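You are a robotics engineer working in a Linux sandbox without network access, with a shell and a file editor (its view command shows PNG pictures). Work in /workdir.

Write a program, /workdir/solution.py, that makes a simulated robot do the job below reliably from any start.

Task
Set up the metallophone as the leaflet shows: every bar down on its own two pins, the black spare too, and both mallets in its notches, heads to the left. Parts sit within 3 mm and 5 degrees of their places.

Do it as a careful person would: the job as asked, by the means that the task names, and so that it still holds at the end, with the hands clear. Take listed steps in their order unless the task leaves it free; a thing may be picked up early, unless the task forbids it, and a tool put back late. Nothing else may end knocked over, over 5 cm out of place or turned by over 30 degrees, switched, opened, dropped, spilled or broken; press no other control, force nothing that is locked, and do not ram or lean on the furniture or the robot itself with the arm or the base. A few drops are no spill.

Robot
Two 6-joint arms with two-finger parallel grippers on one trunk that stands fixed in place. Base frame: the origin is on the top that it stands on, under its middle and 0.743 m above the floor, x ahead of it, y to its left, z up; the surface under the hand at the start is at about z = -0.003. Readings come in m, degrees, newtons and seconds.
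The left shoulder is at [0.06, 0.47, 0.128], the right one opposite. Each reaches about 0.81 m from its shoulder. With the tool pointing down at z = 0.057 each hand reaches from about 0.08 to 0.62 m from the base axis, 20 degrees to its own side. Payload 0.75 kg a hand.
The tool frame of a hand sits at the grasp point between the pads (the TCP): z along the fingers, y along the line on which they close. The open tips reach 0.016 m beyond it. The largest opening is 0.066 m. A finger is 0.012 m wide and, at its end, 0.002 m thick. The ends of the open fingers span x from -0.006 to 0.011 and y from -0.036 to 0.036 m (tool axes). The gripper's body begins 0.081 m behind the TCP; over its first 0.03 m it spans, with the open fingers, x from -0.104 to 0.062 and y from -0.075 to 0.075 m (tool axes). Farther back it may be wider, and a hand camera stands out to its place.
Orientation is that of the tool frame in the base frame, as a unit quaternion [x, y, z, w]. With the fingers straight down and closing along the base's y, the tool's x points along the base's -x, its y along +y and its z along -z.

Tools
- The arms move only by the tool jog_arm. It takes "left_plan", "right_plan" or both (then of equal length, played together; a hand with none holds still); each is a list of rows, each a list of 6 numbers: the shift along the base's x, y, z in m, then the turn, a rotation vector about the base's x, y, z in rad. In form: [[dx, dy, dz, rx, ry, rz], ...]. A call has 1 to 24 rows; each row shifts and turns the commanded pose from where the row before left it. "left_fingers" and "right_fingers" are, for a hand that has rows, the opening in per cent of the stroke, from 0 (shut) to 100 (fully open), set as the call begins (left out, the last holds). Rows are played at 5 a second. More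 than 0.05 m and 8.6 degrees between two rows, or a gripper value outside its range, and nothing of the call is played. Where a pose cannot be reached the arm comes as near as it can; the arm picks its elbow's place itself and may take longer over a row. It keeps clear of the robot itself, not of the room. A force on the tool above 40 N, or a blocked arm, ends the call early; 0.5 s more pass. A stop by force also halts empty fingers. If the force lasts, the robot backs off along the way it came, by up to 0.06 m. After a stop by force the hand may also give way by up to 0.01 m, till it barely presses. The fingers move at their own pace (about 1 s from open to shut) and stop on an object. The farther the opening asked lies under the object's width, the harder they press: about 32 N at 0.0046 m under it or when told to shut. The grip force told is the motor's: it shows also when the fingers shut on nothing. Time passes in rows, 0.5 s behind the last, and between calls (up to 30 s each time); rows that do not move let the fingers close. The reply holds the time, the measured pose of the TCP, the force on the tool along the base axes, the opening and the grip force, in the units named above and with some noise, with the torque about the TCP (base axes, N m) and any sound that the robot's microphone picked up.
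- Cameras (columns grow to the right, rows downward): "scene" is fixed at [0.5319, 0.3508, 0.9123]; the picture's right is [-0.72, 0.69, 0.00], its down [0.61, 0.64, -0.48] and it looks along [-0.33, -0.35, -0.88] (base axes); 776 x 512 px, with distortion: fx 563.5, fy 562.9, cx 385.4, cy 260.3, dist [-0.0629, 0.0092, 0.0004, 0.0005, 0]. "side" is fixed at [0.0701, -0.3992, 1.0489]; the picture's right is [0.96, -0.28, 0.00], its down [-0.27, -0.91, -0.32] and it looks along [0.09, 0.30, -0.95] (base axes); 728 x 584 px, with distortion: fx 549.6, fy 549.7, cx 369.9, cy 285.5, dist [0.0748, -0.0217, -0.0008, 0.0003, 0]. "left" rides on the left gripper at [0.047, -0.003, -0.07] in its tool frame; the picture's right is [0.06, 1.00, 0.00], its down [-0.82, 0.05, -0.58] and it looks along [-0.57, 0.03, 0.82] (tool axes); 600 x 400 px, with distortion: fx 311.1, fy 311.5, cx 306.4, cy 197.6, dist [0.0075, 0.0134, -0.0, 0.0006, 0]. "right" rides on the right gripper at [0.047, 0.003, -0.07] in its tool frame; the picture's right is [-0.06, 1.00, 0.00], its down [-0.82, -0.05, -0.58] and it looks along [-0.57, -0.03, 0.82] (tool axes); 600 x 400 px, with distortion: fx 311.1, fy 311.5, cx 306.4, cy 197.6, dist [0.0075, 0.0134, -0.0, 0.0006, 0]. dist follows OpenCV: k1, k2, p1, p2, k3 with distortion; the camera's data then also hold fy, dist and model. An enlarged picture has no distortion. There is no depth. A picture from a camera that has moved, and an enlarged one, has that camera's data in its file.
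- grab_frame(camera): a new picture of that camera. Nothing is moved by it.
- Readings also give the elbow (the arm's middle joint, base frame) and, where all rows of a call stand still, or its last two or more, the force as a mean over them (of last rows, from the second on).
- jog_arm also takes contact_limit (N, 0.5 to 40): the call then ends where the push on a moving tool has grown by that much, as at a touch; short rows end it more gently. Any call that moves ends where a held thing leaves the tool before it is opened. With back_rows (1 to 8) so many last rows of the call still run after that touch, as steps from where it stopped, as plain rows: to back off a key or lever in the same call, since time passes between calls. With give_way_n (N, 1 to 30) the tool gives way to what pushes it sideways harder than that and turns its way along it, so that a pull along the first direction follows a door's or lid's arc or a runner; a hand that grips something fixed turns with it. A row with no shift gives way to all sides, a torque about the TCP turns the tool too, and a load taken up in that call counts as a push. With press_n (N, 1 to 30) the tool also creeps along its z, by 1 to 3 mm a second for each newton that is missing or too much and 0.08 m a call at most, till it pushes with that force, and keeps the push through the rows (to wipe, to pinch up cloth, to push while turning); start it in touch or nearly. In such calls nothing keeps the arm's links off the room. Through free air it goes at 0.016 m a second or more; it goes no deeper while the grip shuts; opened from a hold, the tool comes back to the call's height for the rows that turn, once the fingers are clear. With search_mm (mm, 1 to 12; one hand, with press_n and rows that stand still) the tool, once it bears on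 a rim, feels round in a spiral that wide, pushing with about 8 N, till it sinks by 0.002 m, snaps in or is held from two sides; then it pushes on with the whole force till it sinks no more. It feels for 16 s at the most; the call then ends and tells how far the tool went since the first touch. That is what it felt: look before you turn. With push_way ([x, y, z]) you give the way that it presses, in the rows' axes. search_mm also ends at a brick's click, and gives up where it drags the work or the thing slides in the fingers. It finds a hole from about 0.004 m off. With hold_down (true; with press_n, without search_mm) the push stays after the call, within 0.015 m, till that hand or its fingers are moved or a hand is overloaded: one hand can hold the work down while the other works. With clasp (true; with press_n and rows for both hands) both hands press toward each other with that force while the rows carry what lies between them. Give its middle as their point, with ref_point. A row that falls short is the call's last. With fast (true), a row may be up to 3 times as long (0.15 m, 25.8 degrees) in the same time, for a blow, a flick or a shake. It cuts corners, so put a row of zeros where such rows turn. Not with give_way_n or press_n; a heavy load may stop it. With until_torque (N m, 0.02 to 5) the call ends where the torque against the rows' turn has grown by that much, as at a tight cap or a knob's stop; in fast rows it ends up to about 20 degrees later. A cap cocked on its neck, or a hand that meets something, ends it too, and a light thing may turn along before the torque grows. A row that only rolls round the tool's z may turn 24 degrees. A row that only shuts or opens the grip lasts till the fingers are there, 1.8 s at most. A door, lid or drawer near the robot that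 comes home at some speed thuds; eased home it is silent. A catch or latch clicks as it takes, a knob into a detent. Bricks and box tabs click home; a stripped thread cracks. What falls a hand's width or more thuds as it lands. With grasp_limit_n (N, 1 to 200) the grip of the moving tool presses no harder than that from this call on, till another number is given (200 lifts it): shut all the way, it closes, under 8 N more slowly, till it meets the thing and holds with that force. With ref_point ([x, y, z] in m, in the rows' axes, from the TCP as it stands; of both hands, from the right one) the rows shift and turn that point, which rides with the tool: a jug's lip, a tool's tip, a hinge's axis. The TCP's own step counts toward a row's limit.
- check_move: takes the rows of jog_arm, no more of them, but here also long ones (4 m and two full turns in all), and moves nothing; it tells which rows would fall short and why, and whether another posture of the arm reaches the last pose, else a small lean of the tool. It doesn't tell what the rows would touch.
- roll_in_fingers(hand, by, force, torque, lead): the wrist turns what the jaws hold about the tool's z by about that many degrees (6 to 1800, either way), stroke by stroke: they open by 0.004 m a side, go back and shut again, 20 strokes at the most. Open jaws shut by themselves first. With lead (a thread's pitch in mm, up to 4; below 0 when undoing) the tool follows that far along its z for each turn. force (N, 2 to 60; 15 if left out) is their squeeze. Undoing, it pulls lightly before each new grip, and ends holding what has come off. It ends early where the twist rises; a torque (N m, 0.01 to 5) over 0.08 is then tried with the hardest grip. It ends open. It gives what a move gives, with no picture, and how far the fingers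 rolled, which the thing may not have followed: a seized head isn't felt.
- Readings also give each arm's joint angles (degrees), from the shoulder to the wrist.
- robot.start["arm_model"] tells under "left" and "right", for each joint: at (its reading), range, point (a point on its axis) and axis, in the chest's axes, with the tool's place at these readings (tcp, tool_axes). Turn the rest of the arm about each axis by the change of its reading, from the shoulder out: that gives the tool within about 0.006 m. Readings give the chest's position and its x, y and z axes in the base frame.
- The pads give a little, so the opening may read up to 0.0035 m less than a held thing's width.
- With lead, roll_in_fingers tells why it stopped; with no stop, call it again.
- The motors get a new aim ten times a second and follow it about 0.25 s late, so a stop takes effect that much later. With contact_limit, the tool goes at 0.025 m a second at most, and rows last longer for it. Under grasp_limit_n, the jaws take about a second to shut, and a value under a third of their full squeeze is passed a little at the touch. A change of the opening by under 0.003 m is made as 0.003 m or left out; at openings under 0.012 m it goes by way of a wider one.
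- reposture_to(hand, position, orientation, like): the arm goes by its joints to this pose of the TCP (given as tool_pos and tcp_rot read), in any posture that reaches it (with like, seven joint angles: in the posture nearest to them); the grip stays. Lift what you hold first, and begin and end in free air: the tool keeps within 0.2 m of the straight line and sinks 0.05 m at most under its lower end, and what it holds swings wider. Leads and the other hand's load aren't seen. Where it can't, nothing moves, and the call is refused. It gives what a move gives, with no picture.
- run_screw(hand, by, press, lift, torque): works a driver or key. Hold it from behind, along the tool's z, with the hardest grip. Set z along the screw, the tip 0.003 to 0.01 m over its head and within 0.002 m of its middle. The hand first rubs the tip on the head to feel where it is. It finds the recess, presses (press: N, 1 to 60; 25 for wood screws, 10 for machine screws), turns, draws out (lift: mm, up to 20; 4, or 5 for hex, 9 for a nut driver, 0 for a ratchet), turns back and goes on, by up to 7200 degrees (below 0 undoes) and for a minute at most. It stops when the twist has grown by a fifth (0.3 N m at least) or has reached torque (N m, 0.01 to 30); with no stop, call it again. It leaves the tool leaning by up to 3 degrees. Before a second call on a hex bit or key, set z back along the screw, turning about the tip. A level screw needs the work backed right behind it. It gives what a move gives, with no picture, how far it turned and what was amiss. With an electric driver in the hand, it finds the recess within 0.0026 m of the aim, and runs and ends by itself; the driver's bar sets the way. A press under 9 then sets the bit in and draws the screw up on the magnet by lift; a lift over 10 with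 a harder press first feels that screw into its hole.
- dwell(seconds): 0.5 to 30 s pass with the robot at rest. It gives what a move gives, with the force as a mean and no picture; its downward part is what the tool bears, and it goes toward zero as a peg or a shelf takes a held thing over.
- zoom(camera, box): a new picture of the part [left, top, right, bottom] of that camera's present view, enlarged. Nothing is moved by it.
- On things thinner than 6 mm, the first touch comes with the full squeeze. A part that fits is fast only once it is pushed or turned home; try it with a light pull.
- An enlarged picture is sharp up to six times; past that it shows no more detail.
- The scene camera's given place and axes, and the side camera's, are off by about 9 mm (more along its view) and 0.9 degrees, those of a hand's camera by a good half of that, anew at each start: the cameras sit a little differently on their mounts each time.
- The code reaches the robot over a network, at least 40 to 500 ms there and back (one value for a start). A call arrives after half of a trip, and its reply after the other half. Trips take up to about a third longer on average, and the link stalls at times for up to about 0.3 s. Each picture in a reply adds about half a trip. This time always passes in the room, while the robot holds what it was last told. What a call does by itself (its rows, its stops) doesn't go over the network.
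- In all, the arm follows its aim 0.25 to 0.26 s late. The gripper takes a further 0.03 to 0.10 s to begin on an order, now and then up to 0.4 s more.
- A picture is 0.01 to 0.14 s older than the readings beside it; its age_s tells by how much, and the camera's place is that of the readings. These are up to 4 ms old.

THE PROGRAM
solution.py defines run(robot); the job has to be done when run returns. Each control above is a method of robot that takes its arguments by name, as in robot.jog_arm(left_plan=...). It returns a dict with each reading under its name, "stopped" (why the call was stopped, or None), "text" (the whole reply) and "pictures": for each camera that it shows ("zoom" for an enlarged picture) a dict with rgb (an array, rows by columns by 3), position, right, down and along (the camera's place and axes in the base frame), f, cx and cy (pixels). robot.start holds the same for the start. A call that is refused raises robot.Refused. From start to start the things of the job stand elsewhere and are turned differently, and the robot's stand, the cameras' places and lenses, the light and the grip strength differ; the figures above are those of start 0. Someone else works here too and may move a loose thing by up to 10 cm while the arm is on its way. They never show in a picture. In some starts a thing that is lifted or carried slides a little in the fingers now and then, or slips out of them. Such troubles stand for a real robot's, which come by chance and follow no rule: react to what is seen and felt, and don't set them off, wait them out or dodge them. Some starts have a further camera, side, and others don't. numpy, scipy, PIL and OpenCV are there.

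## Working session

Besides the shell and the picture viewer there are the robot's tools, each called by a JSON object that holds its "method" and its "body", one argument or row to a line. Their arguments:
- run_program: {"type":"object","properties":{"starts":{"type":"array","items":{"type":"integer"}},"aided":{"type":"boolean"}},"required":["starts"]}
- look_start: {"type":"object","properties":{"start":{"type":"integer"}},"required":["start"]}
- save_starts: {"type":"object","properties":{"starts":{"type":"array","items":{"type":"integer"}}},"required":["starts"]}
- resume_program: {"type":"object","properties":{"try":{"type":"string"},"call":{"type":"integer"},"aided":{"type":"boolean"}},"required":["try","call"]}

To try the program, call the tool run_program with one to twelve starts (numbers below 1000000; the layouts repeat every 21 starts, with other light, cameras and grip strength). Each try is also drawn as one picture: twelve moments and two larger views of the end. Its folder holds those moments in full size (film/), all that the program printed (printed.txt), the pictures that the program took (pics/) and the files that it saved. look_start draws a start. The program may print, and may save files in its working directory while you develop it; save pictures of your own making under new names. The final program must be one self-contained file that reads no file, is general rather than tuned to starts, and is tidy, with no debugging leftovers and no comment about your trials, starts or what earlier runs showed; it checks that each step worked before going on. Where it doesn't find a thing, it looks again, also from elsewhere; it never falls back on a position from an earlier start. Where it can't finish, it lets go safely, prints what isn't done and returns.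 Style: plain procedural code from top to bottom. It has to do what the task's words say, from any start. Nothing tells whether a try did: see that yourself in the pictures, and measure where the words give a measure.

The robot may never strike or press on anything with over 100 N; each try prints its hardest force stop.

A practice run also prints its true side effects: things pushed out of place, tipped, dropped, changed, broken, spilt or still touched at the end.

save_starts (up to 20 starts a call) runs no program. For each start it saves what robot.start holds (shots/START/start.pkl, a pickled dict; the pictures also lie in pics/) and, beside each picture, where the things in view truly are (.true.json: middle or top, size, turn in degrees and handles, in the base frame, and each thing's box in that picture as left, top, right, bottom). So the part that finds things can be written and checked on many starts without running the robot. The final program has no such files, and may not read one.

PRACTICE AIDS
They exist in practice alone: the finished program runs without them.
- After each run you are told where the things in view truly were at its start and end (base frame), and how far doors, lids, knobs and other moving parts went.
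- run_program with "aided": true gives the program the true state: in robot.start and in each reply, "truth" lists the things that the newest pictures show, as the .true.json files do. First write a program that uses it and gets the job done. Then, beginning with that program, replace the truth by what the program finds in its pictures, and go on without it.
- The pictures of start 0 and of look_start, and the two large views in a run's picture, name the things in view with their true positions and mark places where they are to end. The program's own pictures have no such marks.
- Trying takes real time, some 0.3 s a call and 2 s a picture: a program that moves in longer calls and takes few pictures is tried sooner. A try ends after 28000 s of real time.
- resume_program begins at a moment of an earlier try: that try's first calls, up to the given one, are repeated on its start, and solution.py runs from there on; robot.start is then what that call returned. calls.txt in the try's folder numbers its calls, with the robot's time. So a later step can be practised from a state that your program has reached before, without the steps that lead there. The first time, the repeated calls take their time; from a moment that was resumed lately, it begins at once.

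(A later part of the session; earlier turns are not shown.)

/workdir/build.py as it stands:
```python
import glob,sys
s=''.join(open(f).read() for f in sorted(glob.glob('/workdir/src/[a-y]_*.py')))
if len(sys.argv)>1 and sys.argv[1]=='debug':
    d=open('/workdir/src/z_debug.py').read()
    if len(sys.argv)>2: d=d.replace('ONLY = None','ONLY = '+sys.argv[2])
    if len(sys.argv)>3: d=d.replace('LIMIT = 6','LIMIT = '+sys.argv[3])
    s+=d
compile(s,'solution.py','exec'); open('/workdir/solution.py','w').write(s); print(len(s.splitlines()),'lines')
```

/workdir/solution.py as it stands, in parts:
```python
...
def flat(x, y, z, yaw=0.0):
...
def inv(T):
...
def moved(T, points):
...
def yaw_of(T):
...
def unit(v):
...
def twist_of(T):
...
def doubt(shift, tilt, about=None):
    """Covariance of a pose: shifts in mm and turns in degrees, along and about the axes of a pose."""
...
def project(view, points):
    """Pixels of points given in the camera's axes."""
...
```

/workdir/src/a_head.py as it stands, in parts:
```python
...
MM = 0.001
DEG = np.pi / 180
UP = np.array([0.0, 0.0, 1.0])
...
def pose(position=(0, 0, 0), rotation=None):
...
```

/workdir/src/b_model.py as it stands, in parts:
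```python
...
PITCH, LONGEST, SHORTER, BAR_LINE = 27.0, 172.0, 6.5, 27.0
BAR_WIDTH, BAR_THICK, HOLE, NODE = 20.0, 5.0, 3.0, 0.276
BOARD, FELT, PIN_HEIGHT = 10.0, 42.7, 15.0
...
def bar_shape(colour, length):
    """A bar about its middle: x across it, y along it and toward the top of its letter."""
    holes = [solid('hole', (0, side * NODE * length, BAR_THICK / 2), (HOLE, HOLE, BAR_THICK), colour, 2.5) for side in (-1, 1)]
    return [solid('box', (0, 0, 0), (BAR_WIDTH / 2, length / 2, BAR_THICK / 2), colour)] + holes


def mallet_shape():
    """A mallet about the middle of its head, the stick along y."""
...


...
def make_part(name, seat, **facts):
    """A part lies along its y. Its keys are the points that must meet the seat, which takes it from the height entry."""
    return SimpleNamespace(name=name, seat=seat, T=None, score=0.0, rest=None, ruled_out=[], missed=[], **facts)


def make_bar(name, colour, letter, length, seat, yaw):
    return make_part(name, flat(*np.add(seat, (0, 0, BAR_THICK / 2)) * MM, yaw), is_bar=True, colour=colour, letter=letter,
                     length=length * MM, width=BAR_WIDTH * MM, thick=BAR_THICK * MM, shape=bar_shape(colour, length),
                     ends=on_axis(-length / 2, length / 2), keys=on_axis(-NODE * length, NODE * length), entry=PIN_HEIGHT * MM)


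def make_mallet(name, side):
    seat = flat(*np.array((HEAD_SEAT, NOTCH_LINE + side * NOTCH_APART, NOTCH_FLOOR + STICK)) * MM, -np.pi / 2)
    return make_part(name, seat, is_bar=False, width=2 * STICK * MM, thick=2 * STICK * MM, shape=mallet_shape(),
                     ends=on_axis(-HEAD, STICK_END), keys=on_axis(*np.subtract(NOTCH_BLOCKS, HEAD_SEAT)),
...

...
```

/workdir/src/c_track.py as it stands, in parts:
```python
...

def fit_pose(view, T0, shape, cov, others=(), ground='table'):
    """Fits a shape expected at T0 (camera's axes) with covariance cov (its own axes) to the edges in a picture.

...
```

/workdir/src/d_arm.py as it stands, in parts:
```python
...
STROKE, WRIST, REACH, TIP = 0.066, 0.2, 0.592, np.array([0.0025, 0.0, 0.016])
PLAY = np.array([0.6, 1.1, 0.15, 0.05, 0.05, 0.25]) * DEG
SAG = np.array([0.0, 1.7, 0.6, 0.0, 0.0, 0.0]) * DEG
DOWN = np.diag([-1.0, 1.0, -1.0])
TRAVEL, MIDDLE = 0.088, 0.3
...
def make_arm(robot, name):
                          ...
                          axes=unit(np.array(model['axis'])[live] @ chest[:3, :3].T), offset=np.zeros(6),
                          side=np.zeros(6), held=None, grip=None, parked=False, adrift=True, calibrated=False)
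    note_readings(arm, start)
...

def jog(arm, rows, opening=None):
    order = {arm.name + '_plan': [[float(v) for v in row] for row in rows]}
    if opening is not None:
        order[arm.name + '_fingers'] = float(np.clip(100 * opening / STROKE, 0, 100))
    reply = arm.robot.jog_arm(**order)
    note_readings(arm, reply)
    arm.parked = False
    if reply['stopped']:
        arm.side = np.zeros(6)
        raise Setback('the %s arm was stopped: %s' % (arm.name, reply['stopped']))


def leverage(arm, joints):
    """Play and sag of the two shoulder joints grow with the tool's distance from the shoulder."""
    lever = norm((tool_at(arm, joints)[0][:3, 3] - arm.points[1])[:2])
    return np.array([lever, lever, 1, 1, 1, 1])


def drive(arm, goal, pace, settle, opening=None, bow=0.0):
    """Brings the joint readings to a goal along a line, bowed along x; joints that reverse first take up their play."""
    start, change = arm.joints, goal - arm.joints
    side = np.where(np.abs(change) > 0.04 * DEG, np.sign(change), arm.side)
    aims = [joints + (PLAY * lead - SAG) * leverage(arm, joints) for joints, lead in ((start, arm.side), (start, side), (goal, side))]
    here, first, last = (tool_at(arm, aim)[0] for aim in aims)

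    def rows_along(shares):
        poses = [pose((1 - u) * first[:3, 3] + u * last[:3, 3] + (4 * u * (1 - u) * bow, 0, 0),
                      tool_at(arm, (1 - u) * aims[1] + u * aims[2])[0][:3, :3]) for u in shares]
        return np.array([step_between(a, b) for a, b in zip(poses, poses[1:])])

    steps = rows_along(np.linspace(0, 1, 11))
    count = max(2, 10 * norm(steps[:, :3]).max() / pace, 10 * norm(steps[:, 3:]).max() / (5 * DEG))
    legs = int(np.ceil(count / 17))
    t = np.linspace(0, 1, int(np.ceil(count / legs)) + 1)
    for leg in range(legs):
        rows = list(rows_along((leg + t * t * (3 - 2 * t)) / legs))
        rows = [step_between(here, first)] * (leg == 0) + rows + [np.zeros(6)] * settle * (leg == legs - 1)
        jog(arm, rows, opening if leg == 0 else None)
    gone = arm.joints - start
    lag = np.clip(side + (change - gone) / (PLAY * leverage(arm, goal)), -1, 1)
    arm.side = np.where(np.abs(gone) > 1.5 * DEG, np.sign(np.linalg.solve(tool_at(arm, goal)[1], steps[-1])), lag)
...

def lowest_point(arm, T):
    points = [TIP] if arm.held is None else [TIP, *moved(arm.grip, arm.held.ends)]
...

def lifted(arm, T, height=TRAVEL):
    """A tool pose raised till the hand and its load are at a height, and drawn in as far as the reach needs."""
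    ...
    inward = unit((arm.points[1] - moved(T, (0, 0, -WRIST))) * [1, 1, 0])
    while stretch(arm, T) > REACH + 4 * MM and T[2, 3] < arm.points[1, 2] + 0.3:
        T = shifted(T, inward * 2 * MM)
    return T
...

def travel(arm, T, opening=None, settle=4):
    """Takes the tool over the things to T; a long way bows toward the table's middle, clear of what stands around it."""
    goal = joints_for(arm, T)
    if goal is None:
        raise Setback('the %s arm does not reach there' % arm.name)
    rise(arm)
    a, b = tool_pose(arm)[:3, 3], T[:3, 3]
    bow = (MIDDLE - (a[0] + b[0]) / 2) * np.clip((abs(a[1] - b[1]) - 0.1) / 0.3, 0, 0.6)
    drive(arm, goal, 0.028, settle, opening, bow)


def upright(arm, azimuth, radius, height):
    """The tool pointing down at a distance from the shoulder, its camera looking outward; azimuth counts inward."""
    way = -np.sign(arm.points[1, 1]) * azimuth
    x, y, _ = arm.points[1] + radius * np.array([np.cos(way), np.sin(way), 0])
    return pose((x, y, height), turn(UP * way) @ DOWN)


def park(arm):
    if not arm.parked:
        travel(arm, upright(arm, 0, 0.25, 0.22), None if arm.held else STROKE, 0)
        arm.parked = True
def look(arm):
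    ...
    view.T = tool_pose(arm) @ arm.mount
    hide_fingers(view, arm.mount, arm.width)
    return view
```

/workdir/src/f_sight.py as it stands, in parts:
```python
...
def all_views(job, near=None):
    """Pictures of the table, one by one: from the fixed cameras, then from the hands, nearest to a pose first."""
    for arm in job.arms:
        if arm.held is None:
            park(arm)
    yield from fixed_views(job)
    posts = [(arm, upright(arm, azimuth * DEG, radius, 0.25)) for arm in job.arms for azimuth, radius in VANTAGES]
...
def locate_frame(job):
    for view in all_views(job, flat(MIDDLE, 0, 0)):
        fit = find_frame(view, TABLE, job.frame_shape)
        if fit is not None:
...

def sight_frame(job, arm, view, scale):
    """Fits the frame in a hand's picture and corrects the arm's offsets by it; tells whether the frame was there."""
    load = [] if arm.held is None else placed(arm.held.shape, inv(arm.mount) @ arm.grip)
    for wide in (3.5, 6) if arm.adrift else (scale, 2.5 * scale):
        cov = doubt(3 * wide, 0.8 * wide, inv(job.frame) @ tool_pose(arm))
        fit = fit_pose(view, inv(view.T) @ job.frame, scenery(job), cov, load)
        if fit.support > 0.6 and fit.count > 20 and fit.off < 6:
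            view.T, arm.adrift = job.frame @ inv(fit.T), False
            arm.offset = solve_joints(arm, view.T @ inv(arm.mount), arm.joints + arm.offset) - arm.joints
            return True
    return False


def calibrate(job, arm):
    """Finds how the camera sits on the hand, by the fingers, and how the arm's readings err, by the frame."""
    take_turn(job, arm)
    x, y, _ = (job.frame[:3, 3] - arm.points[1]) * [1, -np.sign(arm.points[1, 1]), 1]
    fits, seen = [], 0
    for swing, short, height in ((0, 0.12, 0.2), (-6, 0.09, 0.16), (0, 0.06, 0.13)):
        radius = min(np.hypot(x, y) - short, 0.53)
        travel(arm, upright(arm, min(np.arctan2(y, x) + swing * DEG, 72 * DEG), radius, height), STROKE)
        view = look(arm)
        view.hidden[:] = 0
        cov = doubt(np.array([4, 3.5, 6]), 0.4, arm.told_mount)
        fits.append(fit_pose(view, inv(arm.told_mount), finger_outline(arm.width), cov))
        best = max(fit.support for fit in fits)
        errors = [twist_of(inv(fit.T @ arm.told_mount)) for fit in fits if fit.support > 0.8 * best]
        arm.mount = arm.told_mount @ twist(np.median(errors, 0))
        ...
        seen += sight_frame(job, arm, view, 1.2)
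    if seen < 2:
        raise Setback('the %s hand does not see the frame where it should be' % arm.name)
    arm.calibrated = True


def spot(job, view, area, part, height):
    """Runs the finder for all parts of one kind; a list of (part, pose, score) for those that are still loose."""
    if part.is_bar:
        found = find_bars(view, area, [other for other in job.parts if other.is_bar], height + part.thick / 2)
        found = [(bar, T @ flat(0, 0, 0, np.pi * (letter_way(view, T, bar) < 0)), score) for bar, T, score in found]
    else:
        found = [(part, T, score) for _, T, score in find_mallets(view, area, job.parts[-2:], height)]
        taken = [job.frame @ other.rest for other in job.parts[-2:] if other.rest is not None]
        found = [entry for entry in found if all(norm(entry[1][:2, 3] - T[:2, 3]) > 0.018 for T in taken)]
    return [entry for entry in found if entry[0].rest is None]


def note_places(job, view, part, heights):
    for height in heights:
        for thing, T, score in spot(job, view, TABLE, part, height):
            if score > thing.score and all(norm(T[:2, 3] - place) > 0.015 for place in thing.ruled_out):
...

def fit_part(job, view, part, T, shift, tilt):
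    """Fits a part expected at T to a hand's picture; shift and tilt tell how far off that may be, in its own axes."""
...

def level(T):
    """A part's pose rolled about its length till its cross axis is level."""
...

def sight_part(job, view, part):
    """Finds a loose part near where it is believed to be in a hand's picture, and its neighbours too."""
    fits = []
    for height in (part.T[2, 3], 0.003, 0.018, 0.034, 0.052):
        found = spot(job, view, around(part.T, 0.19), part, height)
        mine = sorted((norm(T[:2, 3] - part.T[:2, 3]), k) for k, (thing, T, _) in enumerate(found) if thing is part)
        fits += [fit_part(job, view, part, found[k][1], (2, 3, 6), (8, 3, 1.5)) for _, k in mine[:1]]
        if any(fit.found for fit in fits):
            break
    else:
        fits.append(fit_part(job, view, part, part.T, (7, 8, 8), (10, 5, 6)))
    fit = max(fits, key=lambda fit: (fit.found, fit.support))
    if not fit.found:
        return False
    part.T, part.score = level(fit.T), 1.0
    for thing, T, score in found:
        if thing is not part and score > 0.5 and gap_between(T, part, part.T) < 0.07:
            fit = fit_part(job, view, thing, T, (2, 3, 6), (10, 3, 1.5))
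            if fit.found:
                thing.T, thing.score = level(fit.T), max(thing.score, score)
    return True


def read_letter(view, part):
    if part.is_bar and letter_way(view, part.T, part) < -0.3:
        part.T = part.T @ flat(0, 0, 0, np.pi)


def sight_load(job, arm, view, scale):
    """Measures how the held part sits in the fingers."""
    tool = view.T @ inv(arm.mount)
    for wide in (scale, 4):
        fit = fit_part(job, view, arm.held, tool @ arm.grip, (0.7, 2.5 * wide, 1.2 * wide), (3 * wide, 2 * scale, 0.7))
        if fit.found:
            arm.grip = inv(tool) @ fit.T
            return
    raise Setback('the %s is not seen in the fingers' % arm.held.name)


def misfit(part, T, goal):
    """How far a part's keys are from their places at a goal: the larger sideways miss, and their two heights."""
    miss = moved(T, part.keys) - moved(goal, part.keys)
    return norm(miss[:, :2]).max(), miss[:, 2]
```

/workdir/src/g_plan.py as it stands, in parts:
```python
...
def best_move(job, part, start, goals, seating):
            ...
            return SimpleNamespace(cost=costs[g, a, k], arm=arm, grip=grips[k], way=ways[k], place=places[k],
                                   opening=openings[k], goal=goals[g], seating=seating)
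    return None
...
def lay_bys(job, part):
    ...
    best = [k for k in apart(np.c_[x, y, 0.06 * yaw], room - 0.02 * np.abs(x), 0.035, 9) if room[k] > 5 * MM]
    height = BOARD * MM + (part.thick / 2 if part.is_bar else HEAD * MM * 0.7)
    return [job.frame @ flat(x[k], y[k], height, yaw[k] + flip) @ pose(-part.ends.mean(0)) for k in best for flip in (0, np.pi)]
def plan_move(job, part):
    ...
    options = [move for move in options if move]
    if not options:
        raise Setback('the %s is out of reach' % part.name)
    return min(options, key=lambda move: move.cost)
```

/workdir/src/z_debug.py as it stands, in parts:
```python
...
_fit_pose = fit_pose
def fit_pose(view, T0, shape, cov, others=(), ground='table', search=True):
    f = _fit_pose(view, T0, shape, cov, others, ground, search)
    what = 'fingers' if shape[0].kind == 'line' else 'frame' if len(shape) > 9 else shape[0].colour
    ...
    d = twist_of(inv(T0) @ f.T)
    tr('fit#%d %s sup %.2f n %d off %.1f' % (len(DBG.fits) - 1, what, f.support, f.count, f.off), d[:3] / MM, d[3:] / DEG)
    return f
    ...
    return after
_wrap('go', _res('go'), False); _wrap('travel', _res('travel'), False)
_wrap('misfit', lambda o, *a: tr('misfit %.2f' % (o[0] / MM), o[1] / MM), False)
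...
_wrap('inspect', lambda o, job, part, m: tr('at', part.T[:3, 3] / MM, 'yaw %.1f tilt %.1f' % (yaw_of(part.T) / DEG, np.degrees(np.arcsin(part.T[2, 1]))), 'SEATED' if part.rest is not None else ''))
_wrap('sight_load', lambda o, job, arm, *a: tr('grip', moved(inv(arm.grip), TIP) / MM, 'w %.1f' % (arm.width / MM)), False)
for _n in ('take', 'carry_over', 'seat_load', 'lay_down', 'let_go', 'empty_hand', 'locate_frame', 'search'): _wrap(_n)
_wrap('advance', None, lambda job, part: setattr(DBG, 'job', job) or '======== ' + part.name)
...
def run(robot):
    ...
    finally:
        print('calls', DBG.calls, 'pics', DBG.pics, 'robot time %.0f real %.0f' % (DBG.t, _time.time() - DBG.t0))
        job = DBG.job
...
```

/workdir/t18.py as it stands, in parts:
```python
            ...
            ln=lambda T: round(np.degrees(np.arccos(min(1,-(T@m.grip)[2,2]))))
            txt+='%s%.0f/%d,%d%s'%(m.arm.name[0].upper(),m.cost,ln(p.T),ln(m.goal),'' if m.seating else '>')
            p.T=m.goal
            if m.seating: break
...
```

View /workdir/m0.png

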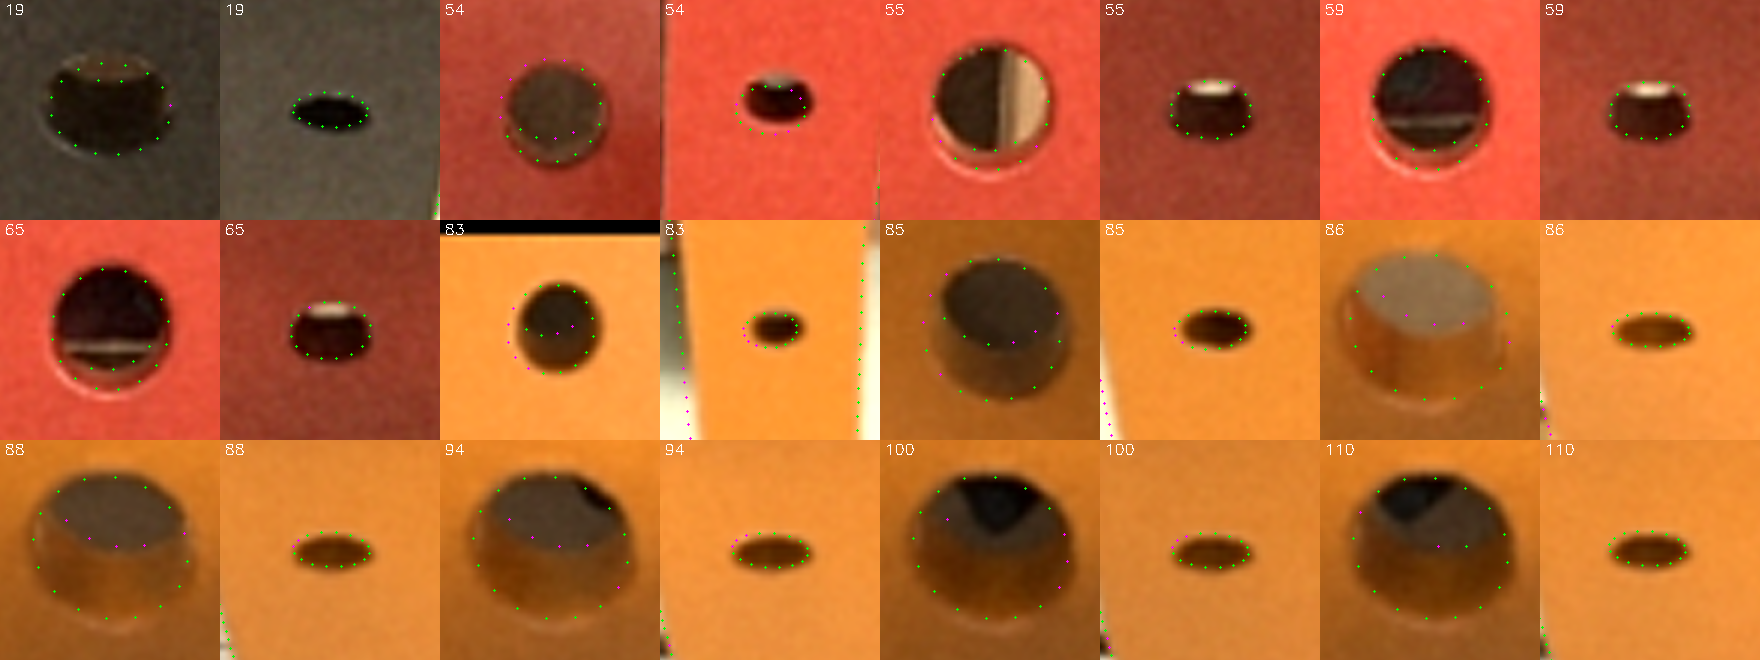

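```bash
cd /workdir && python3 - <<'E'
p='src/b_model.py'; s=open(p).read()
s=s.replace("BAR_WIDTH, BAR_THICK, HOLE, NODE = 20.0, 5.0, 3.0, 0.276","BAR_WIDTH, BAR_THICK, BEVEL, HOLE, NODE = 20.0, 5.0, 0.22, 3.0, 0.276")
a=s.index("    holes = [solid('hole'"); b=s.index("def mallet_shape")
s=s[:a]+'''    half = np.array((BAR_WIDTH, length, BAR_THICK)) / 2 - BEVEL
    holes = [solid('hole', (0, side * NODE * length, half[2]), (HOLE, HOLE, 2 * half[2]), colour, 2.5) for side in (-1, 1)]
    return [solid('box', (0, 0, 0), half, colour)] + holes


'''+s[b:]
s=s.replace("return SimpleNamespace(name=name, seat=seat, T=None,","return SimpleNamespace(name=name, seat=seat, T=None,")
open(p,'w').write(s)

p='src/d_arm.py'; s=open(p).read()
s=s.replace('''PLAY = np.array([0.6, 1.1, 0.15, 0.05, 0.05, 0.25]) * DEG
SAG = np.array([0.0, 1.7, 0.6, 0.0, 0.0, 0.0]) * DEG
''','')
a=s.index('def jog('); b=s.index('def lowest_point')
s=s[:a]+'''def jog(arm, rows, opening=None):
    order = {arm.name + '_plan': [[float(v) for v in row] for row in rows]}
    if opening is not None:
        order[arm.name + '_fingers'] = float(np.clip(100 * opening / STROKE, 0, 100))
    reply = arm.robot.jog_arm(**order)
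    note_readings(arm, reply)
    arm.parked = False
    if reply['stopped']:
        arm.side = np.zeros(6)
        raise Setback('the %s arm was stopped: %s' % (arm.name, reply['stopped']))


def play_and_sag(arm, joints):
    """How far friction makes each joint trail its command, and how far the arm's weight bends it."""
    lever = norm((tool_at(arm, joints)[0][:3, 3] - arm.points[1])[:2])
    return np.radians([0.33, 0.33 + 0.85 * lever, 0.4, 0.18, 0.18, 0.33]), np.radians([0, 1.7 * lever, 0.6, 0, 0, 0])


def aim_for(arm, joints, side):
    """The command that leaves the joints at these angles when they bear on this side of their play."""
    play, sag = play_and_sag(arm, joints)
    return joints + play * side - sag


def line(arm, start, end, bow=0.0, turn_midway=False):
    """Tool poses along a line from one joint command to another; the line may bow along x."""
    first, last = (tool_at(arm, aim)[0][:3, 3] for aim in (start, end))
    poses = []
    for u in np.linspace(0, 1, 25):
        shares = np.r_[[u] * 5, np.clip(3 * u - 1, 0, 1) if turn_midway else u]
        position = first + u * (last - first) + (4 * u * (1 - u) * bow, 0, 0)
        poses.append(pose(position, tool_at(arm, start + shares * (end - start))[0][:3, :3]))
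    return poses


def rows_along(poses, pace, least=2):
    """Rows that lead along some poses, easing in and out; pace is their mean length."""
    steps = np.array([step_between(a, b) for a, b in zip(poses, poses[1:])])
    way = np.r_[0, np.cumsum(np.maximum(norm(steps[:, :3]) / pace, norm(steps[:, 3:]) / (5 * DEG)) + 1e-9)]
    t = np.linspace(0, 1, max(least, int(np.ceil(way[-1]))) + 1)
    stops = []
    for at in np.interp(t * t * (3 - 2 * t) * way[-1], way, np.arange(len(way))):
        k = min(int(at), len(steps) - 1)
        stops.append(pose(poses[k][:3, 3] + (at - k) * steps[k, :3], turn((at - k) * steps[k, 3:]) @ poses[k][:3, :3]))
    return [step_between(a, b) for a, b in zip(stops, stops[1:])]


def play_rows(arm, rows, settle, opening):
    rows = rows + [np.zeros(6)] * settle
    first = (len(rows) - 1) % 24 + 1
    jog(arm, rows[:first], opening)
    for k in range(first, len(rows), 24):
        jog(arm, rows[k:k + 24])


def take_up(arm, side):
    """Rows that bring the joints to bear on one side of their play without moving them."""
    if np.abs(side - arm.side).max() < 0.05:
        return []
    return rows_along(line(arm, aim_for(arm, arm.joints, arm.side), aim_for(arm, arm.joints, side)), 0.02, 3)


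def joints_near(arm, T):
    goal = solve_joints(arm, T, arm.joints + arm.offset) - arm.offset
    if stretch(arm, T) > REACH + 8 * MM or not within_limits(arm, goal, 0):
        raise Setback('the %s arm is at the end of its reach' % arm.name)
    return goal


def go(arm, T, pace=0.012, settle=4, opening=None):
    """A short straight move of the tool; a joint is not reversed for a trifle."""
    start, change = arm.joints, joints_near(arm, T) - arm.joints
    change[(change * arm.side <= 0) & (np.abs(change) < 0.12 * DEG)] = 0
    side = np.where(change == 0, arm.side, np.sign(change))
    rows = rows_along(line(arm, aim_for(arm, start, side), aim_for(arm, start + change, side)), pace)
    play_rows(arm, take_up(arm, side) + rows, settle, opening)
    arm.side = side


def come_down(arm, T, gain=1.0, opening=None):
    """An exact move: its last stretch is straight down, and on it the joints bear on the same side every time."""
    goal = joints_near(arm, T)
    fall = goal - solve_joints(arm, shifted(T, UP * 8 * MM), goal + arm.offset) + arm.offset
    goal, side = arm.joints + gain * (goal - arm.joints), np.where(np.abs(fall) > 0.05 * DEG, np.sign(fall), 1.0)
    aims = [aim_for(arm, arm.joints, arm.side), aim_for(arm, goal - fall - 0.15 * DEG * side, -side),
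            aim_for(arm, goal - fall, side), aim_for(arm, goal, side)]
    rows = [row for a, b, least in zip(aims, aims[1:], (4, 2, 5)) for row in rows_along(line(arm, a, b), 0.012, least)]
    play_rows(arm, rows, 4, opening)
    arm.side = side


'''+s[b:]
a=s.index('def travel('); b=s.index('def upright')
s=s[:a]+'''def travel(arm, T, opening=None, settle=4):
    """Takes the tool over the things to T, clear of what stands around the table's middle; a mallet is turned midway."""
    goal = joints_for(arm, T)
    if goal is None:
        raise Setback('the %s arm does not reach there' % arm.name)
    rise(arm)
    side = np.where(np.abs(goal - arm.joints) > 0.1 * DEG, np.sign(goal - arm.joints), arm.side)
    a, b = tool_pose(arm)[:3, 3], T[:3, 3]
    unwieldy = arm.held is not None and not arm.held.is_bar and abs(goal[5] - arm.joints[5]) > 30 * DEG
    bow = (MIDDLE - (a[0] + b[0]) / 2) * np.clip((abs(a[1] - b[1]) - 0.1) / 0.3 + unwieldy, 0, 0.6)
    poses = line(arm, aim_for(arm, arm.joints, arm.side), aim_for(arm, goal, side), bow, unwieldy)
    floor = min(lowest_point(arm, poses[0]), lowest_point(arm, poses[-1]))
    reach = max(REACH + 4 * MM, stretch(arm, poses[0]), stretch(arm, poses[-1]))
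    humps = 0.04 * unwieldy * np.sin(np.linspace(0, np.pi, len(poses)))
    poses = [lifted(arm, stop, floor + hump, reach) for stop, hump in zip(poses, humps)]
    play_rows(arm, rows_along(poses, 0.03), settle, opening)
    last = np.linalg.solve(tool_at(arm, goal)[1], step_between(poses[-3], poses[-1]))
    arm.side = np.where(np.abs(last) > 0.05 * DEG, np.sign(last), side)


'''+s[b:]
s=s.replace("def lifted(arm, T, height=TRAVEL):","def lifted(arm, T, height=TRAVEL, reach=REACH + 4 * MM):").replace("while stretch(arm, T) > REACH + 4 * MM and T[2, 3]","while stretch(arm, T) > reach and T[2, 3]")
s=s.replace("    hide_fingers(view, arm.mount, arm.width)\n    return view","    hide_fingers(view, arm.mount, arm.width if arm.held is None else arm.held.width - MM)\n    return view")
open(p,'w').write(s)
E
```

```text
(no output)
```

```bash
cd /workdir && python3 - <<'E'
p='src/d_arm.py'; s=open(p).read()
s=s.replace('''    poses = line(arm, aim_for(arm, arm.joints, arm.side), aim_for(arm, goal, side), bow, unwieldy)
''','''    aim = aim_for(arm, goal, side)
    poses = line(arm, aim_for(arm, arm.joints, arm.side), aim, bow, unwieldy)
''')
s=s.replace('''    last = np.linalg.solve(tool_at(arm, goal)[1], step_between(poses[-3], poses[-1]))
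    arm.side = np.where(np.abs(last) > 0.05 * DEG, np.sign(last), side)
''','''    play, sag = play_and_sag(arm, goal)
    arm.side = np.clip((aim + sag - arm.joints) / play, -1, 1)
''')
s=s.replace("T = shifted(T, inward * 2 * MM)","T = shifted(T, inward * MM)")
open(p,'w').write(s)
E
sed -n '/^def lowest_point/,$p' src/d_arm.py
```

```text
def lowest_point(arm, T):
    points = [TIP] if arm.held is None else [TIP, *moved(arm.grip, arm.held.ends)]
    return moved(T, points)[:, 2].min()


def lifted(arm, T, height=TRAVEL, reach=REACH + 4 * MM):
    """A tool pose raised till the hand and its load are at a height, and drawn in as far as the reach needs."""
    T = shifted(T, UP * max(height - lowest_point(arm, T), 0))
    inward = unit((arm.points[1] - moved(T, (0, 0, -WRIST))) * [1, 1, 0])
    while stretch(arm, T) > reach and T[2, 3] < arm.points[1, 2] + 0.3:
        T = shifted(T, inward * MM)
    return T


def rise(arm, height=TRAVEL, settle=0):
    here = tool_pose(arm)
    if lowest_point(arm, here) < height - 0.012:
        go(arm, lifted(arm, here, height), 0.015, settle=settle)


def travel(arm, T, opening=None, settle=4):
    """Takes the tool over the things to T, clear of what stands around the table's middle; a mallet is turned midway."""
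    goal = joints_for(arm, T)
    if goal is None:
        raise Setback('the %s arm does not reach there' % arm.name)
    rise(arm)
    side = np.where(np.abs(goal - arm.joints) > 0.1 * DEG, np.sign(goal - arm.joints), arm.side)
    a, b = tool_pose(arm)[:3, 3], T[:3, 3]
    unwieldy = arm.held is not None and not arm.held.is_bar and abs(goal[5] - arm.joints[5]) > 30 * DEG
    bow = (MIDDLE - (a[0] + b[0]) / 2) * np.clip((abs(a[1] - b[1]) - 0.1) / 0.3 + unwieldy, 0, 0.6)
    aim = aim_for(arm, goal, side)
    poses = line(arm, aim_for(arm, arm.joints, arm.side), aim, bow, unwieldy)
    floor = min(lowest_point(arm, poses[0]), lowest_point(arm, poses[-1]))
    reach = max(REACH + 4 * MM, stretch(arm, poses[0]), stretch(arm, poses[-1]))
    humps = 0.04 * unwieldy * np.sin(np.linspace(0, np.pi, len(poses)))
    poses = [lifted(arm, stop, floor + hump, reach) for stop, hump in zip(poses, humps)]
    play_rows(arm, rows_along(poses, 0.03), settle, opening)
    play, sag = play_and_sag(arm, goal)
    arm.side = np.clip((aim + sag - arm.joints) / play, -1, 1)


def upright(arm, azimuth, radius, height):
    """The tool pointing down at a distance from the shoulder, its camera looking outward; azimuth counts inward."""
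    way = -np.sign(arm.points[1, 1]) * azimuth
    x, y, _ = arm.points[1] + radius * np.array([np.cos(way), np.sin(way), 0])
    return pose((x, y, height), turn(UP * way) @ DOWN)


def park(arm):
    if not arm.parked:
        travel(arm, upright(arm, 0, 0.25, 0.22), None if arm.held else STROKE, 0)
        arm.parked = True


def look(arm):
    """A picture from the hand, placed where the camera is believed to be."""
    view = view_of(arm.robot.grab_frame(camera=arm.name)['pictures'][arm.name])
    arm.joints = solve_joints(arm, view.T @ inv(arm.told_mount), arm.joints)
    view.T = tool_pose(arm) @ arm.mount
    hide_fingers(view, arm.mount, arm.width if arm.held is None else arm.held.width - MM)
    return view
```

```bash
cd /workdir && python3 - <<'E'
p='src/b_model.py'; s=open(p).read()
s=s.replace("length=length * MM, width=BAR_WIDTH * MM, thick=BAR_THICK * MM, shape=bar_shape(colour, length),","length=length * MM, width=BAR_WIDTH * MM, thick=BAR_THICK * MM, belly=BAR_THICK / 2 * MM,\n                     shape=bar_shape(colour, length),")
s=s.replace("thick=2 * STICK * MM, shape=mallet_shape(),","thick=2 * STICK * MM, belly=HEAD * MM, shape=mallet_shape(),")
open(p,'w').write(s)

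p='src/d_arm.py'; s=open(p).read()
s=s.replace('''    points = [TIP] if arm.held is None else [TIP, *moved(arm.grip, arm.held.ends)]
    return moved(T, points)[:, 2].min()
''','''    tip = moved(T, TIP)[2]
    return tip if arm.held is None else min(tip, moved(T @ arm.grip, arm.held.ends)[:, 2].min() - arm.held.belly)
''')
s=s.replace("held=None, grip=None, parked=False","held=None, grip=None, move=None, parked=False")
open(p,'w').write(s)

p='src/f_sight.py'; s=open(p).read()
s=s.replace('''    for arm in job.arms:
        if arm.held is None:
            park(arm)
    yield from''','''    for arm in job.arms:
        park(arm)
    yield from''')
s=s.replace("fit = find_frame(view, TABLE, job.frame_shape)","fit = find_frame(view, TABLE, scenery(job))")
a=s.index('def sight_frame'); b=s.index('def calibrate')
s=s[:a]+'''def sight_frame(job, arm, view, scale):
    """Fits the frame in a hand's picture and corrects the arm's offsets by it; tells whether the frame was there."""
    covers = [] if arm.held is None else placed(arm.held.shape, inv(arm.mount) @ arm.grip)
    for part in job.parts:
        if part.rest is None and part is not arm.held and part.score >= SURE and over_frame(job, part.T, 0):
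            covers += placed(part.shape, inv(view.T) @ part.T)
    fits = []
    for wide in (3.5, 6) if arm.adrift else (scale, 3):
        cov = doubt(3 * wide, 0.8 * wide, inv(job.frame) @ tool_pose(arm))
        fits.append(fit_pose(view, inv(view.T) @ job.frame, scenery(job), cov, covers))
        if fits[0].support > 0.68:
            break
    fit = fits[-1] if fits[-1].support > fits[0].support + 0.1 else fits[0]
    if fit.support < (0.5 if fit is fits[0] and not arm.adrift else 0.6) or fit.count < 20 or fit.off > 6:
        return False
    view.T, arm.adrift = job.frame @ inv(fit.T), False
    arm.offset = solve_joints(arm, view.T @ inv(arm.mount), arm.joints + arm.offset) - arm.joints
    return True


def need_frame(job, arm, view, scale):
    if not sight_frame(job, arm, view, scale):
        job.frame_in_doubt = True
        raise Setback('the frame is not where it was')


'''+s[b:]
s=s.replace('''    if seen < 2:
''','''    if seen < 2:
        job.frame_in_doubt = True
''')
a=s.index('def spot'); b=s.index('def note_places')
s=s[:a]+'''def spot(job, view, area, part, height):
    """Runs the finder for all parts of one kind; a list of (part, pose, score) for those that are still loose."""
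    if part.is_bar:
        found = find_bars(view, area, [other for other in job.parts if other.is_bar], height + part.thick / 2)
        return [(bar, T @ flat(0, 0, 0, np.pi * (letter_way(view, T, bar) < 0)), score) for bar, T, score in found
                if bar.rest is None]
    mallets = sorted((other for other in job.parts if not other.is_bar), key=lambda other: other is not part)
    taken = [job.frame @ other.rest for other in mallets if other.rest is not None]
    found = [(T, score) for _, T, score in find_mallets(view, area, mallets, height)
             if all(norm(T[:2, 3] - seat[:2, 3]) > 0.018 for seat in taken)]
    found.sort(key=lambda entry: -entry[1] if part.T is None else norm(entry[0][:2, 3] - part.T[:2, 3]))
    return [(mallet, T, score) for mallet, (T, score) in zip(mallets, found) if mallet.rest is None]


'''+s[b:]
a=s.index('def fit_part'); b=s.index('def level')
s=s[:a]+'''def fit_part(job, view, part, T, shift, tilt, depth=0):
    """Fits a part expected at T; that may be off by shift and tilt in its own axes, and by depth along the line of sight."""
    others = placed(scenery(job, part), inv(view.T) @ job.frame) if over_frame(job, T, 0.1) else []
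    middle = part.keys.mean(0) * 0.6
    cov = doubt(np.array(shift), np.array(tilt) * [1, 1 if part.is_bar else 0.01, 1], pose(middle))
    sight = unit(moved(inv(T), view.T[:3, 3]) - middle) * depth * MM
    cov[:3, :3] += np.outer(sight, sight)
    fit = fit_pose(view, inv(view.T) @ T, part.shape, cov, others, 'wood' if part.is_bar else 'shade')
    fit.T = view.T @ fit.T
    fit.found = fit.support > 0.55 and fit.count > 12 and fit.off < 6
    if fit.found:
        backing = [fit.good[fit.edges.owner == k] for k in range(len(part.shape))]
        fit.found = all(good.mean() > 0.35 for good in backing if len(good) > 9)
    return fit


'''+s[b:]
a=s.index('def sight_part'); b=s.index('def read_letter')
s=s[:a]+'''def sight_part(job, view, part):
    """Finds a loose part near where it is believed to be in a hand's picture, and its neighbours too."""
    best, seen = None, []
    for height in (*(part.T[2, 3] + np.array([0, 9, -9]) * MM), 0.003, 0.034, 0.052, None):
        if height is None:
            found, fits = [], [fit_part(job, view, part, part.T, (7, 8, 8), (10, 5, 6))]
        else:
            found = spot(job, view, around(part.T, 0.19), part, height)
            fits = [fit_part(job, view, part, T, (2, 3, 2), (7, 3, 1.5), 8) for thing, T, _ in found if thing is part]
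        for fit in fits:
            if fit.found and (best is None or merit_of(fit) > merit_of(best)):
                best, seen = fit, found
        if best is not None and merit_of(best) > 0.72:
            break
    if best is None:
        return False
    part.T, part.score = level(best.T), 1.0
    for thing, T, score in seen:
        if thing is not part and score > 0.5 and gap_between(T, part, part.T) < 0.07:
            fit = fit_part(job, view, thing, T, (2, 3, 2), (10, 3, 1.5), 8)
            if fit.found:
                thing.T, thing.score = level(fit.T), max(thing.score, score)
    return True


def sight_again(job, arm, part):
    """Brings the pose of a part under the open hand up to date; tells whether it showed."""
    view = look(arm)
    for wide in (1, 2.5):
        fit = fit_part(job, view, part, part.T, (2 * wide, 2 * wide, 2), (2 * wide, 2, wide), 3 * wide)
        if fit.found:
            part.T = level(fit.T)
            return True
    return False


'''+s[b:]
a=s.index('def sight_load'); b=s.index('def misfit')
s=s[:a]+'''def sight_load(job, arm, view, scale):
    """Measures how the held part sits in the fingers; it may have slid or tipped."""
    tool, fits = view.T @ inv(arm.mount), []
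    for wide in (scale, 3, 8):
        shift, tilt = (0.7, 2.5 * wide, min(1.2 * wide, 4)), (3 * wide, 0.3, 0.7)
        fits.append(fit_part(job, view, arm.held, tool @ arm.grip, shift, tilt))
        if fits[-1].found and fits[-1].support > 0.75:
            break
    fit = max(fits, key=lambda fit: fit.found + fit.support + 0.05 * (fit is fits[0]))
    if not fit.found:
        raise Setback('the %s is not seen in the fingers' % arm.held.name)
    arm.grip = inv(tool) @ fit.T


'''+s[b:]
open(p,'w').write(s)

p='src/g_plan.py'; s=open(p).read()
s=s.replace("opening=openings[k], goal=goals[g], seating=seating)","opening=openings[k], goal=inv(job.frame) @ goals[g], seating=seating, tries=0)")
s=s.replace("height = BOARD * MM + (part.thick / 2 if part.is_bar else HEAD * MM * 0.7)","height = BOARD * MM + part.belly")
s=s.replace('''    if not options:
        raise''','''    if not options:
        part.score = 0.0
        raise''')
open(p,'w').write(s)
p='t18.py'; s=open(p).read(); s=s.replace("ln(m.goal)","ln(job.frame@m.goal)").replace("p.T=m.goal","p.T=job.frame@m.goal"); open(p,'w').write(s)
E
cat > src/h_job.py <<'E'


# ---------------------------------------------------------------- taking and setting down

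def above(arm, T):
    """A tool pose raised to where the hand can come and go."""
    return lifted(arm, T, max(TRAVEL, lowest_point(arm, T) + 0.05))


def hover_over(job, part, move):
    """Brings the open hand over a part so that its camera sees it, and takes a picture."""
    arm = move.arm
    take_turn(job, arm)
    ahead = 0.012 if part.is_bar else max(move.place - 0.012, 0) * (move.way < 0)
    for share in (1, 0.5, 0):
        T = above(arm, part.T @ pose((0, share * ahead * move.way, 0)) @ move.grip)
        if joints_for(arm, T) is not None:
            break
    travel(arm, T, STROKE)
    view = look(arm)
    if over_frame(job, part.T, 0):
        need_frame(job, arm, view, 1)
    return view


def note_seat(job, part, T):
    """Counts a part as done if this pose has it down in its seat."""
    aside, heights = misfit(part, T, job.frame @ part.seat)
    part.T, part.rest = level(T), None
    if aside < (2.6 if part.is_bar else 2.0) * MM and np.abs(heights).max() < 3.5 * MM:
        rest = inv(job.frame) @ T
        part.rest = flat(*rest[:2, 3], part.seat[2, 3], yaw_of(rest))


def inspect(job, part, move):
    """Looks at a part from above and brings what is known of it up to date."""
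    view = hover_over(job, part, move)
    if misfit(part, part.T, job.frame @ part.seat)[0] < 6 * MM:
        fit = fit_part(job, view, part, job.frame @ part.seat, (1, 1.5, 1), (1, 1, 1))
        if fit.found and fit.off < 4:
            return note_seat(job, part, fit.T)
    if not sight_part(job, view, part):
        part.ruled_out.append(part.T[:2, 3])
        part.score = 0.0
        raise Setback('the %s is not where it was seen' % part.name)
    read_letter(view, part)
    note_seat(job, part, part.T)


def holds(arm, part):
    return part.width - 5.2 * MM < arm.width < part.width + 2.5 * MM


def reach_for(job, part, move):
    """Brings the open fingers down on both sides of a part."""
    arm, clear = move.arm, UP * (part.thick + DEPTH + 0.012)
    if norm(step_between(tool_pose(arm), part.T @ move.grip) * [1, 1, 0, 0.1, 0.1, 0.1]) > 0.035:
        travel(arm, above(arm, part.T @ move.grip))
    for attempt in range(6):
        come_down(arm, shifted(part.T @ move.grip, clear), opening=move.opening)
        if not sight_again(job, arm, part):
            raise Setback('the %s is not seen under the hand' % part.name)
        miss = twist_of(inv(shifted(part.T @ move.grip, clear)) @ tool_pose(arm))
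        if abs(miss[1]) < max((move.opening - part.width) / 3, 1.2 * MM) and norm(miss[:3]) < 9 * MM:
            break
    for _ in range(3):
        before = tool_pose(arm)[2, 3]
        go(arm, part.T @ move.grip, 0.005, settle=3)
        sight_again(job, arm, part)
        short = (tool_pose(arm) - part.T @ move.grip)[2, 3]
        if -2.5 * MM < short < (2.0 + (before - tool_pose(arm)[2, 3] < 0.5 * MM)) * MM:
            break


def take(job, part, move):
    arm = move.arm
    reach_for(job, part, move)
    jog(arm, np.zeros((3, 6)), 0.0)
    if not holds(arm, part):
        part.missed.append(move.place)
        jog(arm, np.zeros((2, 6)), max(move.opening, arm.width + SLIM))
        raise Setback('the fingers did not get hold of the %s' % part.name)
    grip = inv(tool_pose(arm)) @ part.T
    along = unit(grip[:3, 1] * [1, 0, 1])
    across = np.array([0, np.sign(grip[1, 0]), 0]) if part.is_bar else unit(grip[:3, 0] - along * (along @ grip[:3, 0]))
    middle = moved(grip, (0, move.place, 0)) * [1, 0, 1] - along * move.place
    arm.held, arm.grip = part, pose(middle, np.array([across, along, np.cross(across, along)]).T)
    arm.move, move.source = move, arm.joints
    go(arm, shifted(tool_pose(arm), UP * 0.022), 0.006, settle=0)
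    rise(arm)


def watch(job, arm, scale):
    """Where the held part is, seen together with the frame."""
    if not holds(arm, arm.held):
        raise Setback('the %s has left the fingers' % arm.held.name)
    view = look(arm)
    sight_load(job, arm, view, scale)
    need_frame(job, arm, view, scale)
    return tool_pose(arm) @ arm.grip


def let_go(arm, opening):
    arm.held.T, arm.held = level(tool_pose(arm) @ arm.grip), None
    jog(arm, np.zeros((3, 6)), opening)
    go(arm, shifted(tool_pose(arm), UP * 0.02), 0.005, settle=0)
    rise(arm)


def slip_in(job, arm, goal):
    """Lowers the held part from right above its seat; tells whether the seat has taken it, and lifts it off if not."""
    part = arm.held
    for _ in range(2):
        go(arm, shifted(goal, UP * (part.entry - 7 * MM)) @ inv(arm.grip), 0.003)
        aside, heights = misfit(part, watch(job, arm, 0.6), goal)
        if aside < 2.5 * MM and heights.max() < part.entry - 3.5 * MM:
            go(arm, shifted(tool_pose(arm), -UP * (heights.mean() + 0.5 * MM)), 0.003, settle=2)
            return True
        if aside > 2 * MM:
            break
    go(arm, shifted(tool_pose(arm), UP * (part.entry + 8 * MM - heights.min())), 0.005)
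    watch(job, arm, 1)
    return False


def seat_load(job, arm, goal):
    """Steers the held part till its keys are right above their seats, and sets it down there."""
    part = arm.held
    for attempt in range(10):
        come_down(arm, shifted(goal, UP * (part.entry + 4.5 * MM)) @ inv(arm.grip), 0.85 if attempt else 1.0)
        aside, heights = misfit(part, watch(job, arm, 0.4 if attempt else 0.7), goal)
        lined_up = aside < (1.3 + 0.07 * attempt) * MM and np.ptp(heights) < 3 * MM and heights.max() < part.entry + 0.01
        if lined_up and slip_in(job, arm, goal):
            return let_go(arm, part.width + SLIM)
    raise Setback('the %s does not go into its seat' % part.name)


def lay_down(job, arm, T):
    """Lowers the hand over a place on the frame's board till it or its load touches, and lets go."""
    for height, pace in ((0.03, 0.012), (0, 0.005), (0, 0.003), (0, 0.003)):
        go(arm, shifted(T, UP * (BOARD * MM + height - lowest_point(arm, T))), pace, settle=3)
        if height:
            watch(job, arm, 0.7)
        elif lowest_point(arm, tool_pose(arm)) < (BOARD + 1.5) * MM:
            break
    let_go(arm, arm.held.width + 0.012)


def put_back(job, arm):
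    """Returns the held part to where it was taken from."""
    take_turn(job, arm)
    T = tool_at(arm, arm.move.source + arm.offset)[0]
    arm.held.missed.append(arm.move.place)
    travel(arm, above(arm, T))
    come_down(arm, shifted(T, UP * 0.012))
    go(arm, T, 0.004)
    let_go(arm, arm.move.opening)


def note_losses(job):
    """A part that has left the fingers is first looked for under the hand."""
    for arm in job.arms:
        if arm.held is not None and arm.width < arm.held.width - 5.2 * MM:
            T = tool_pose(arm) @ arm.grip
            arm.held.T = flat(*T[:2, 3], 0.03 if over_frame(job, T, 0) else 0.012, yaw_of(T))
            arm.held.ruled_out, arm.held = [], None


# ---------------------------------------------------------------- the job

def fetch(job, part):
    """Finds a part, looks at it closely and takes it, unless it sits in its seat or is for the other arm."""
    if part.score < SURE:
        search(job, part)
    first = plan_move(job, part)
    inspect(job, part, first)
    if part.rest is None:
        move = plan_move(job, part)
        if move.arm is first.arm:
            take(job, part, move)


def deliver(job, arm):
    """Takes the held part to its seat or to a place on the way."""
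    part, move = arm.held, arm.move
    goal = job.frame @ move.goal
    take_turn(job, arm)
    travel(arm, above(arm, goal @ move.grip))
    watch(job, arm, 1)
    if move.seating:
        seat_load(job, arm, goal)
        inspect(job, part, move)
    else:
        lay_down(job, arm, goal @ move.grip)


def advance(job, part):
    """One go at a part, from whatever state the last one has left."""
    for arm in job.arms:
        if arm.held is not None and (arm.held is not part or arm.move.tries >= 2):
            put_back(job, arm)
    if job.frame_in_doubt:
        locate_frame(job)
    for arm in job.arms:
        if not arm.calibrated:
            calibrate(job, arm)
    if all(arm.held is None for arm in job.arms):
        fetch(job, part)
    for arm in job.arms:
        if arm.held is part:
            arm.move.tries += 1
            deliver(job, arm)


def attempt(job, step, *details):
    """Runs a step and tells whether it went through."""
    try:
        step(job, *details)
        return True
    except (Setback, job.robot.Refused) as trouble:
        print('Setback:', trouble)
        note_losses(job)
        return False


def set_up(job, part):
    for _ in range(9):
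        if part.rest is None:
            attempt(job, advance, part)


def review(job):
    """Looks over the whole instrument; a part that doesn't show in its seat is to be looked at closely again."""
    locate_frame(job)
    doubted = [part for part in job.parts if part.rest is not None]
    for camera in job.cameras:
        wide = view_of(job.robot.start['pictures'][camera])
        corners = project(wide, moved(inv(wide.T) @ job.frame, list(product((-0.22, 0.22), (-0.15, 0.15), (0, 0.06)))))
        box = np.clip([corners.min(0), corners.max(0)], 0, wide.size - 1).astype(int).ravel().tolist()
        view = view_of(job.robot.zoom(camera=camera, box=box)['pictures']['zoom'])
        fit = fit_pose(view, inv(view.T) @ job.frame, scenery(job), doubt(np.array([12, 12, 8]), 1.2))
        view.T = job.frame @ inv(fit.T)
        for part in list(doubted) if fit.support > 0.5 else []:
            fit = fit_part(job, view, part, job.frame @ part.rest, (1, 1, 0.3), (0.3, 0.3, 0.7))
            if fit.found and misfit(part, fit.T, job.frame @ part.seat)[0] < 2.6 * MM:
                doubted = [other for other in doubted if other is not part]
        if not doubted:
            break
    for part in doubted:
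        part.T, part.rest = job.frame @ part.rest, None


def stand_clear(job):
    for arm in job.arms:
        if arm.held is not None:
            put_back(job, arm)
    for arm in job.arms:
        park(arm)


def run(robot):
    cameras = [camera for camera in ('side', 'scene') if camera in robot.start['pictures']]
    job = SimpleNamespace(robot=robot, arms=[make_arm(robot, 'left'), make_arm(robot, 'right')], cameras=cameras,
                          parts=leaflet_steps(), frame=None, frame_shape=frame_shape(), frame_in_doubt=True)
    for part in job.parts:
        part.grips = grips_for(part)
    for camera in cameras:
        note_places(job, view_of(robot.start['pictures'][camera]), job.parts[0], (0.014,))
    for part in job.parts:
        set_up(job, part)
    attempt(job, stand_clear)
    attempt(job, review)
    for part in job.parts:
        set_up(job, part)
    for _ in range(3):
        if attempt(job, stand_clear):
            break
    missing = [part.name for part in job.parts if part.rest is None]
    print('Not done: ' + ', '.join(missing) if missing else 'The metallophone is set up.')
E
python3 - <<'E'
p='/workdir/src/z_debug.py'; s=open(p).read()
s=s.replace("def fit_pose(view, T0, shape, cov, others=(), ground='table', search=True):\n    f = _fit_pose(view, T0, shape, cov, others, ground, search)","def fit_pose(view, T0, shape, cov, others=(), ground='table'):\n    f = _fit_pose(view, T0, shape, cov, others, ground)")
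s=s.replace("    tr('fit#%d %s sup %.2f n %d off %.1f' % (len(DBG.fits) - 1, what, f.support, f.count, f.off), d[:3] / MM, d[3:] / DEG)",
"""    back = ' '.join('%.1f' % f.good[f.edges.owner == k].mean() for k in range(len(shape)) if (f.edges.owner == k).any()) if len(shape) < 4 and f.count else ''
    tr('fit#%d %s sup %.2f n %d off %.1f' % (len(DBG.fits) - 1, what, f.support, f.count, f.off), d[:3] / MM, d[3:] / DEG, back)""")
s=s.replace("_wrap('go', _res('go'), False);","_wrap('go', _res('go'), False); _wrap('come_down', _res('down'), False);")
s=s.replace("('take', 'carry_over', 'seat_load', 'lay_down', 'let_go', 'empty_hand', 'locate_frame', 'search')","('take', 'deliver', 'seat_load', 'lay_down', 'let_go', 'put_back', 'locate_frame', 'search', 'review')")
s=s.replace("_wrap('sight_load'","_wrap('slip_in', lambda o, *a: tr('slip_in', o), False)\n_wrap('sight_again', lambda o, job, arm, part: tr('tip', moved(inv(part.T) @ tool_pose(arm), TIP) / MM, o), False)\n_wrap('sight_load'")
s=s.replace("        print('calls', DBG.calls,","        print('setbacks', getattr(DBG, 'setbacks', 0), 'calls', DBG.calls,")
open(p,'w').write(s)
E
python3 build.py debug None 8 && python3 t18.py 0 2 && python3 -m pyflakes solution.py 2>&1 | head
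```

```text
1636 lines
0 21s L6/0,0>R2/0,0 L2/0,0 R4/10,10 L3/0,0 R3/0,0 L4/10,10 R3/0,0 L7/30,30 R3/0,0 L7/0,0>R3/0,0 R3/0,0 R3/0,0 L8/10,10>R3/0,0 R3/0,0 R2/12,0 R1/0,0
1 20s L1/0,0 L7/0,0>R3/0,0 R3/0,0 L8/0,0>R3/0,0 R3/0,0 L4/0,0 R3/0,0 L3/0,0 R3/0,0 L3/0,0 R3/10,10 R4/10,10 L3/0,0 R8/0,0>L3/0,0 R2/12,0 R2/12,0
python3.13: No module named pyflakes
```

```bash
cd /workdir && ls -la solution.py src/ && tail -5 solution.py
```

```text
-rw-r--r-- 1 agent agent 80655 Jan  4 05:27 solution.py

src/:
total 104
drwxr-xr-x 2 agent agent  4096 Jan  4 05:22 .
drwxr-xr-x 8 agent agent  4096 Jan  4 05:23 ..
-rw-r--r-- 1 agent agent  2001 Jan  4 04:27 a_head.py
-rw-r--r-- 1 agent agent  6603 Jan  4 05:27 b_model.py
-rw-r--r-- 1 agent agent 14206 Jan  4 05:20 c_track.py
-rw-r--r-- 1 agent agent 10933 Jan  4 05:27 d_arm.py
-rw-r--r-- 1 agent agent 12988 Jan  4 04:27 e_find.py
-rw-r--r-- 1 agent agent 10051 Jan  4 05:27 f_sight.py
-rw-r--r-- 1 agent agent  7387 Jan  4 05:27 g_plan.py
-rw-r--r-- 1 agent agent 11039 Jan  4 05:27 h_job.py
-rw-r--r-- 1 agent agent  5447 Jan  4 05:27 z_debug.py
    finally:
        print('setbacks', getattr(DBG, 'setbacks', 0), 'calls', DBG.calls, 'pics', DBG.pics, 'robot time %.0f real %.0f' % (DBG.t, _time.time() - DBG.t0))
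        job = DBG.job
        state = job and dict(frame=job.frame, mounts=[a.mount for a in job.arms], offsets=[a.offset for a in job.arms], rest=[p.rest for p in job.parts])
        pickle.dump(dict(fits=DBG.fits, moves=DBG.moves, state=state, truth=DBG.truth), open('log.pkl', 'wb'))
```

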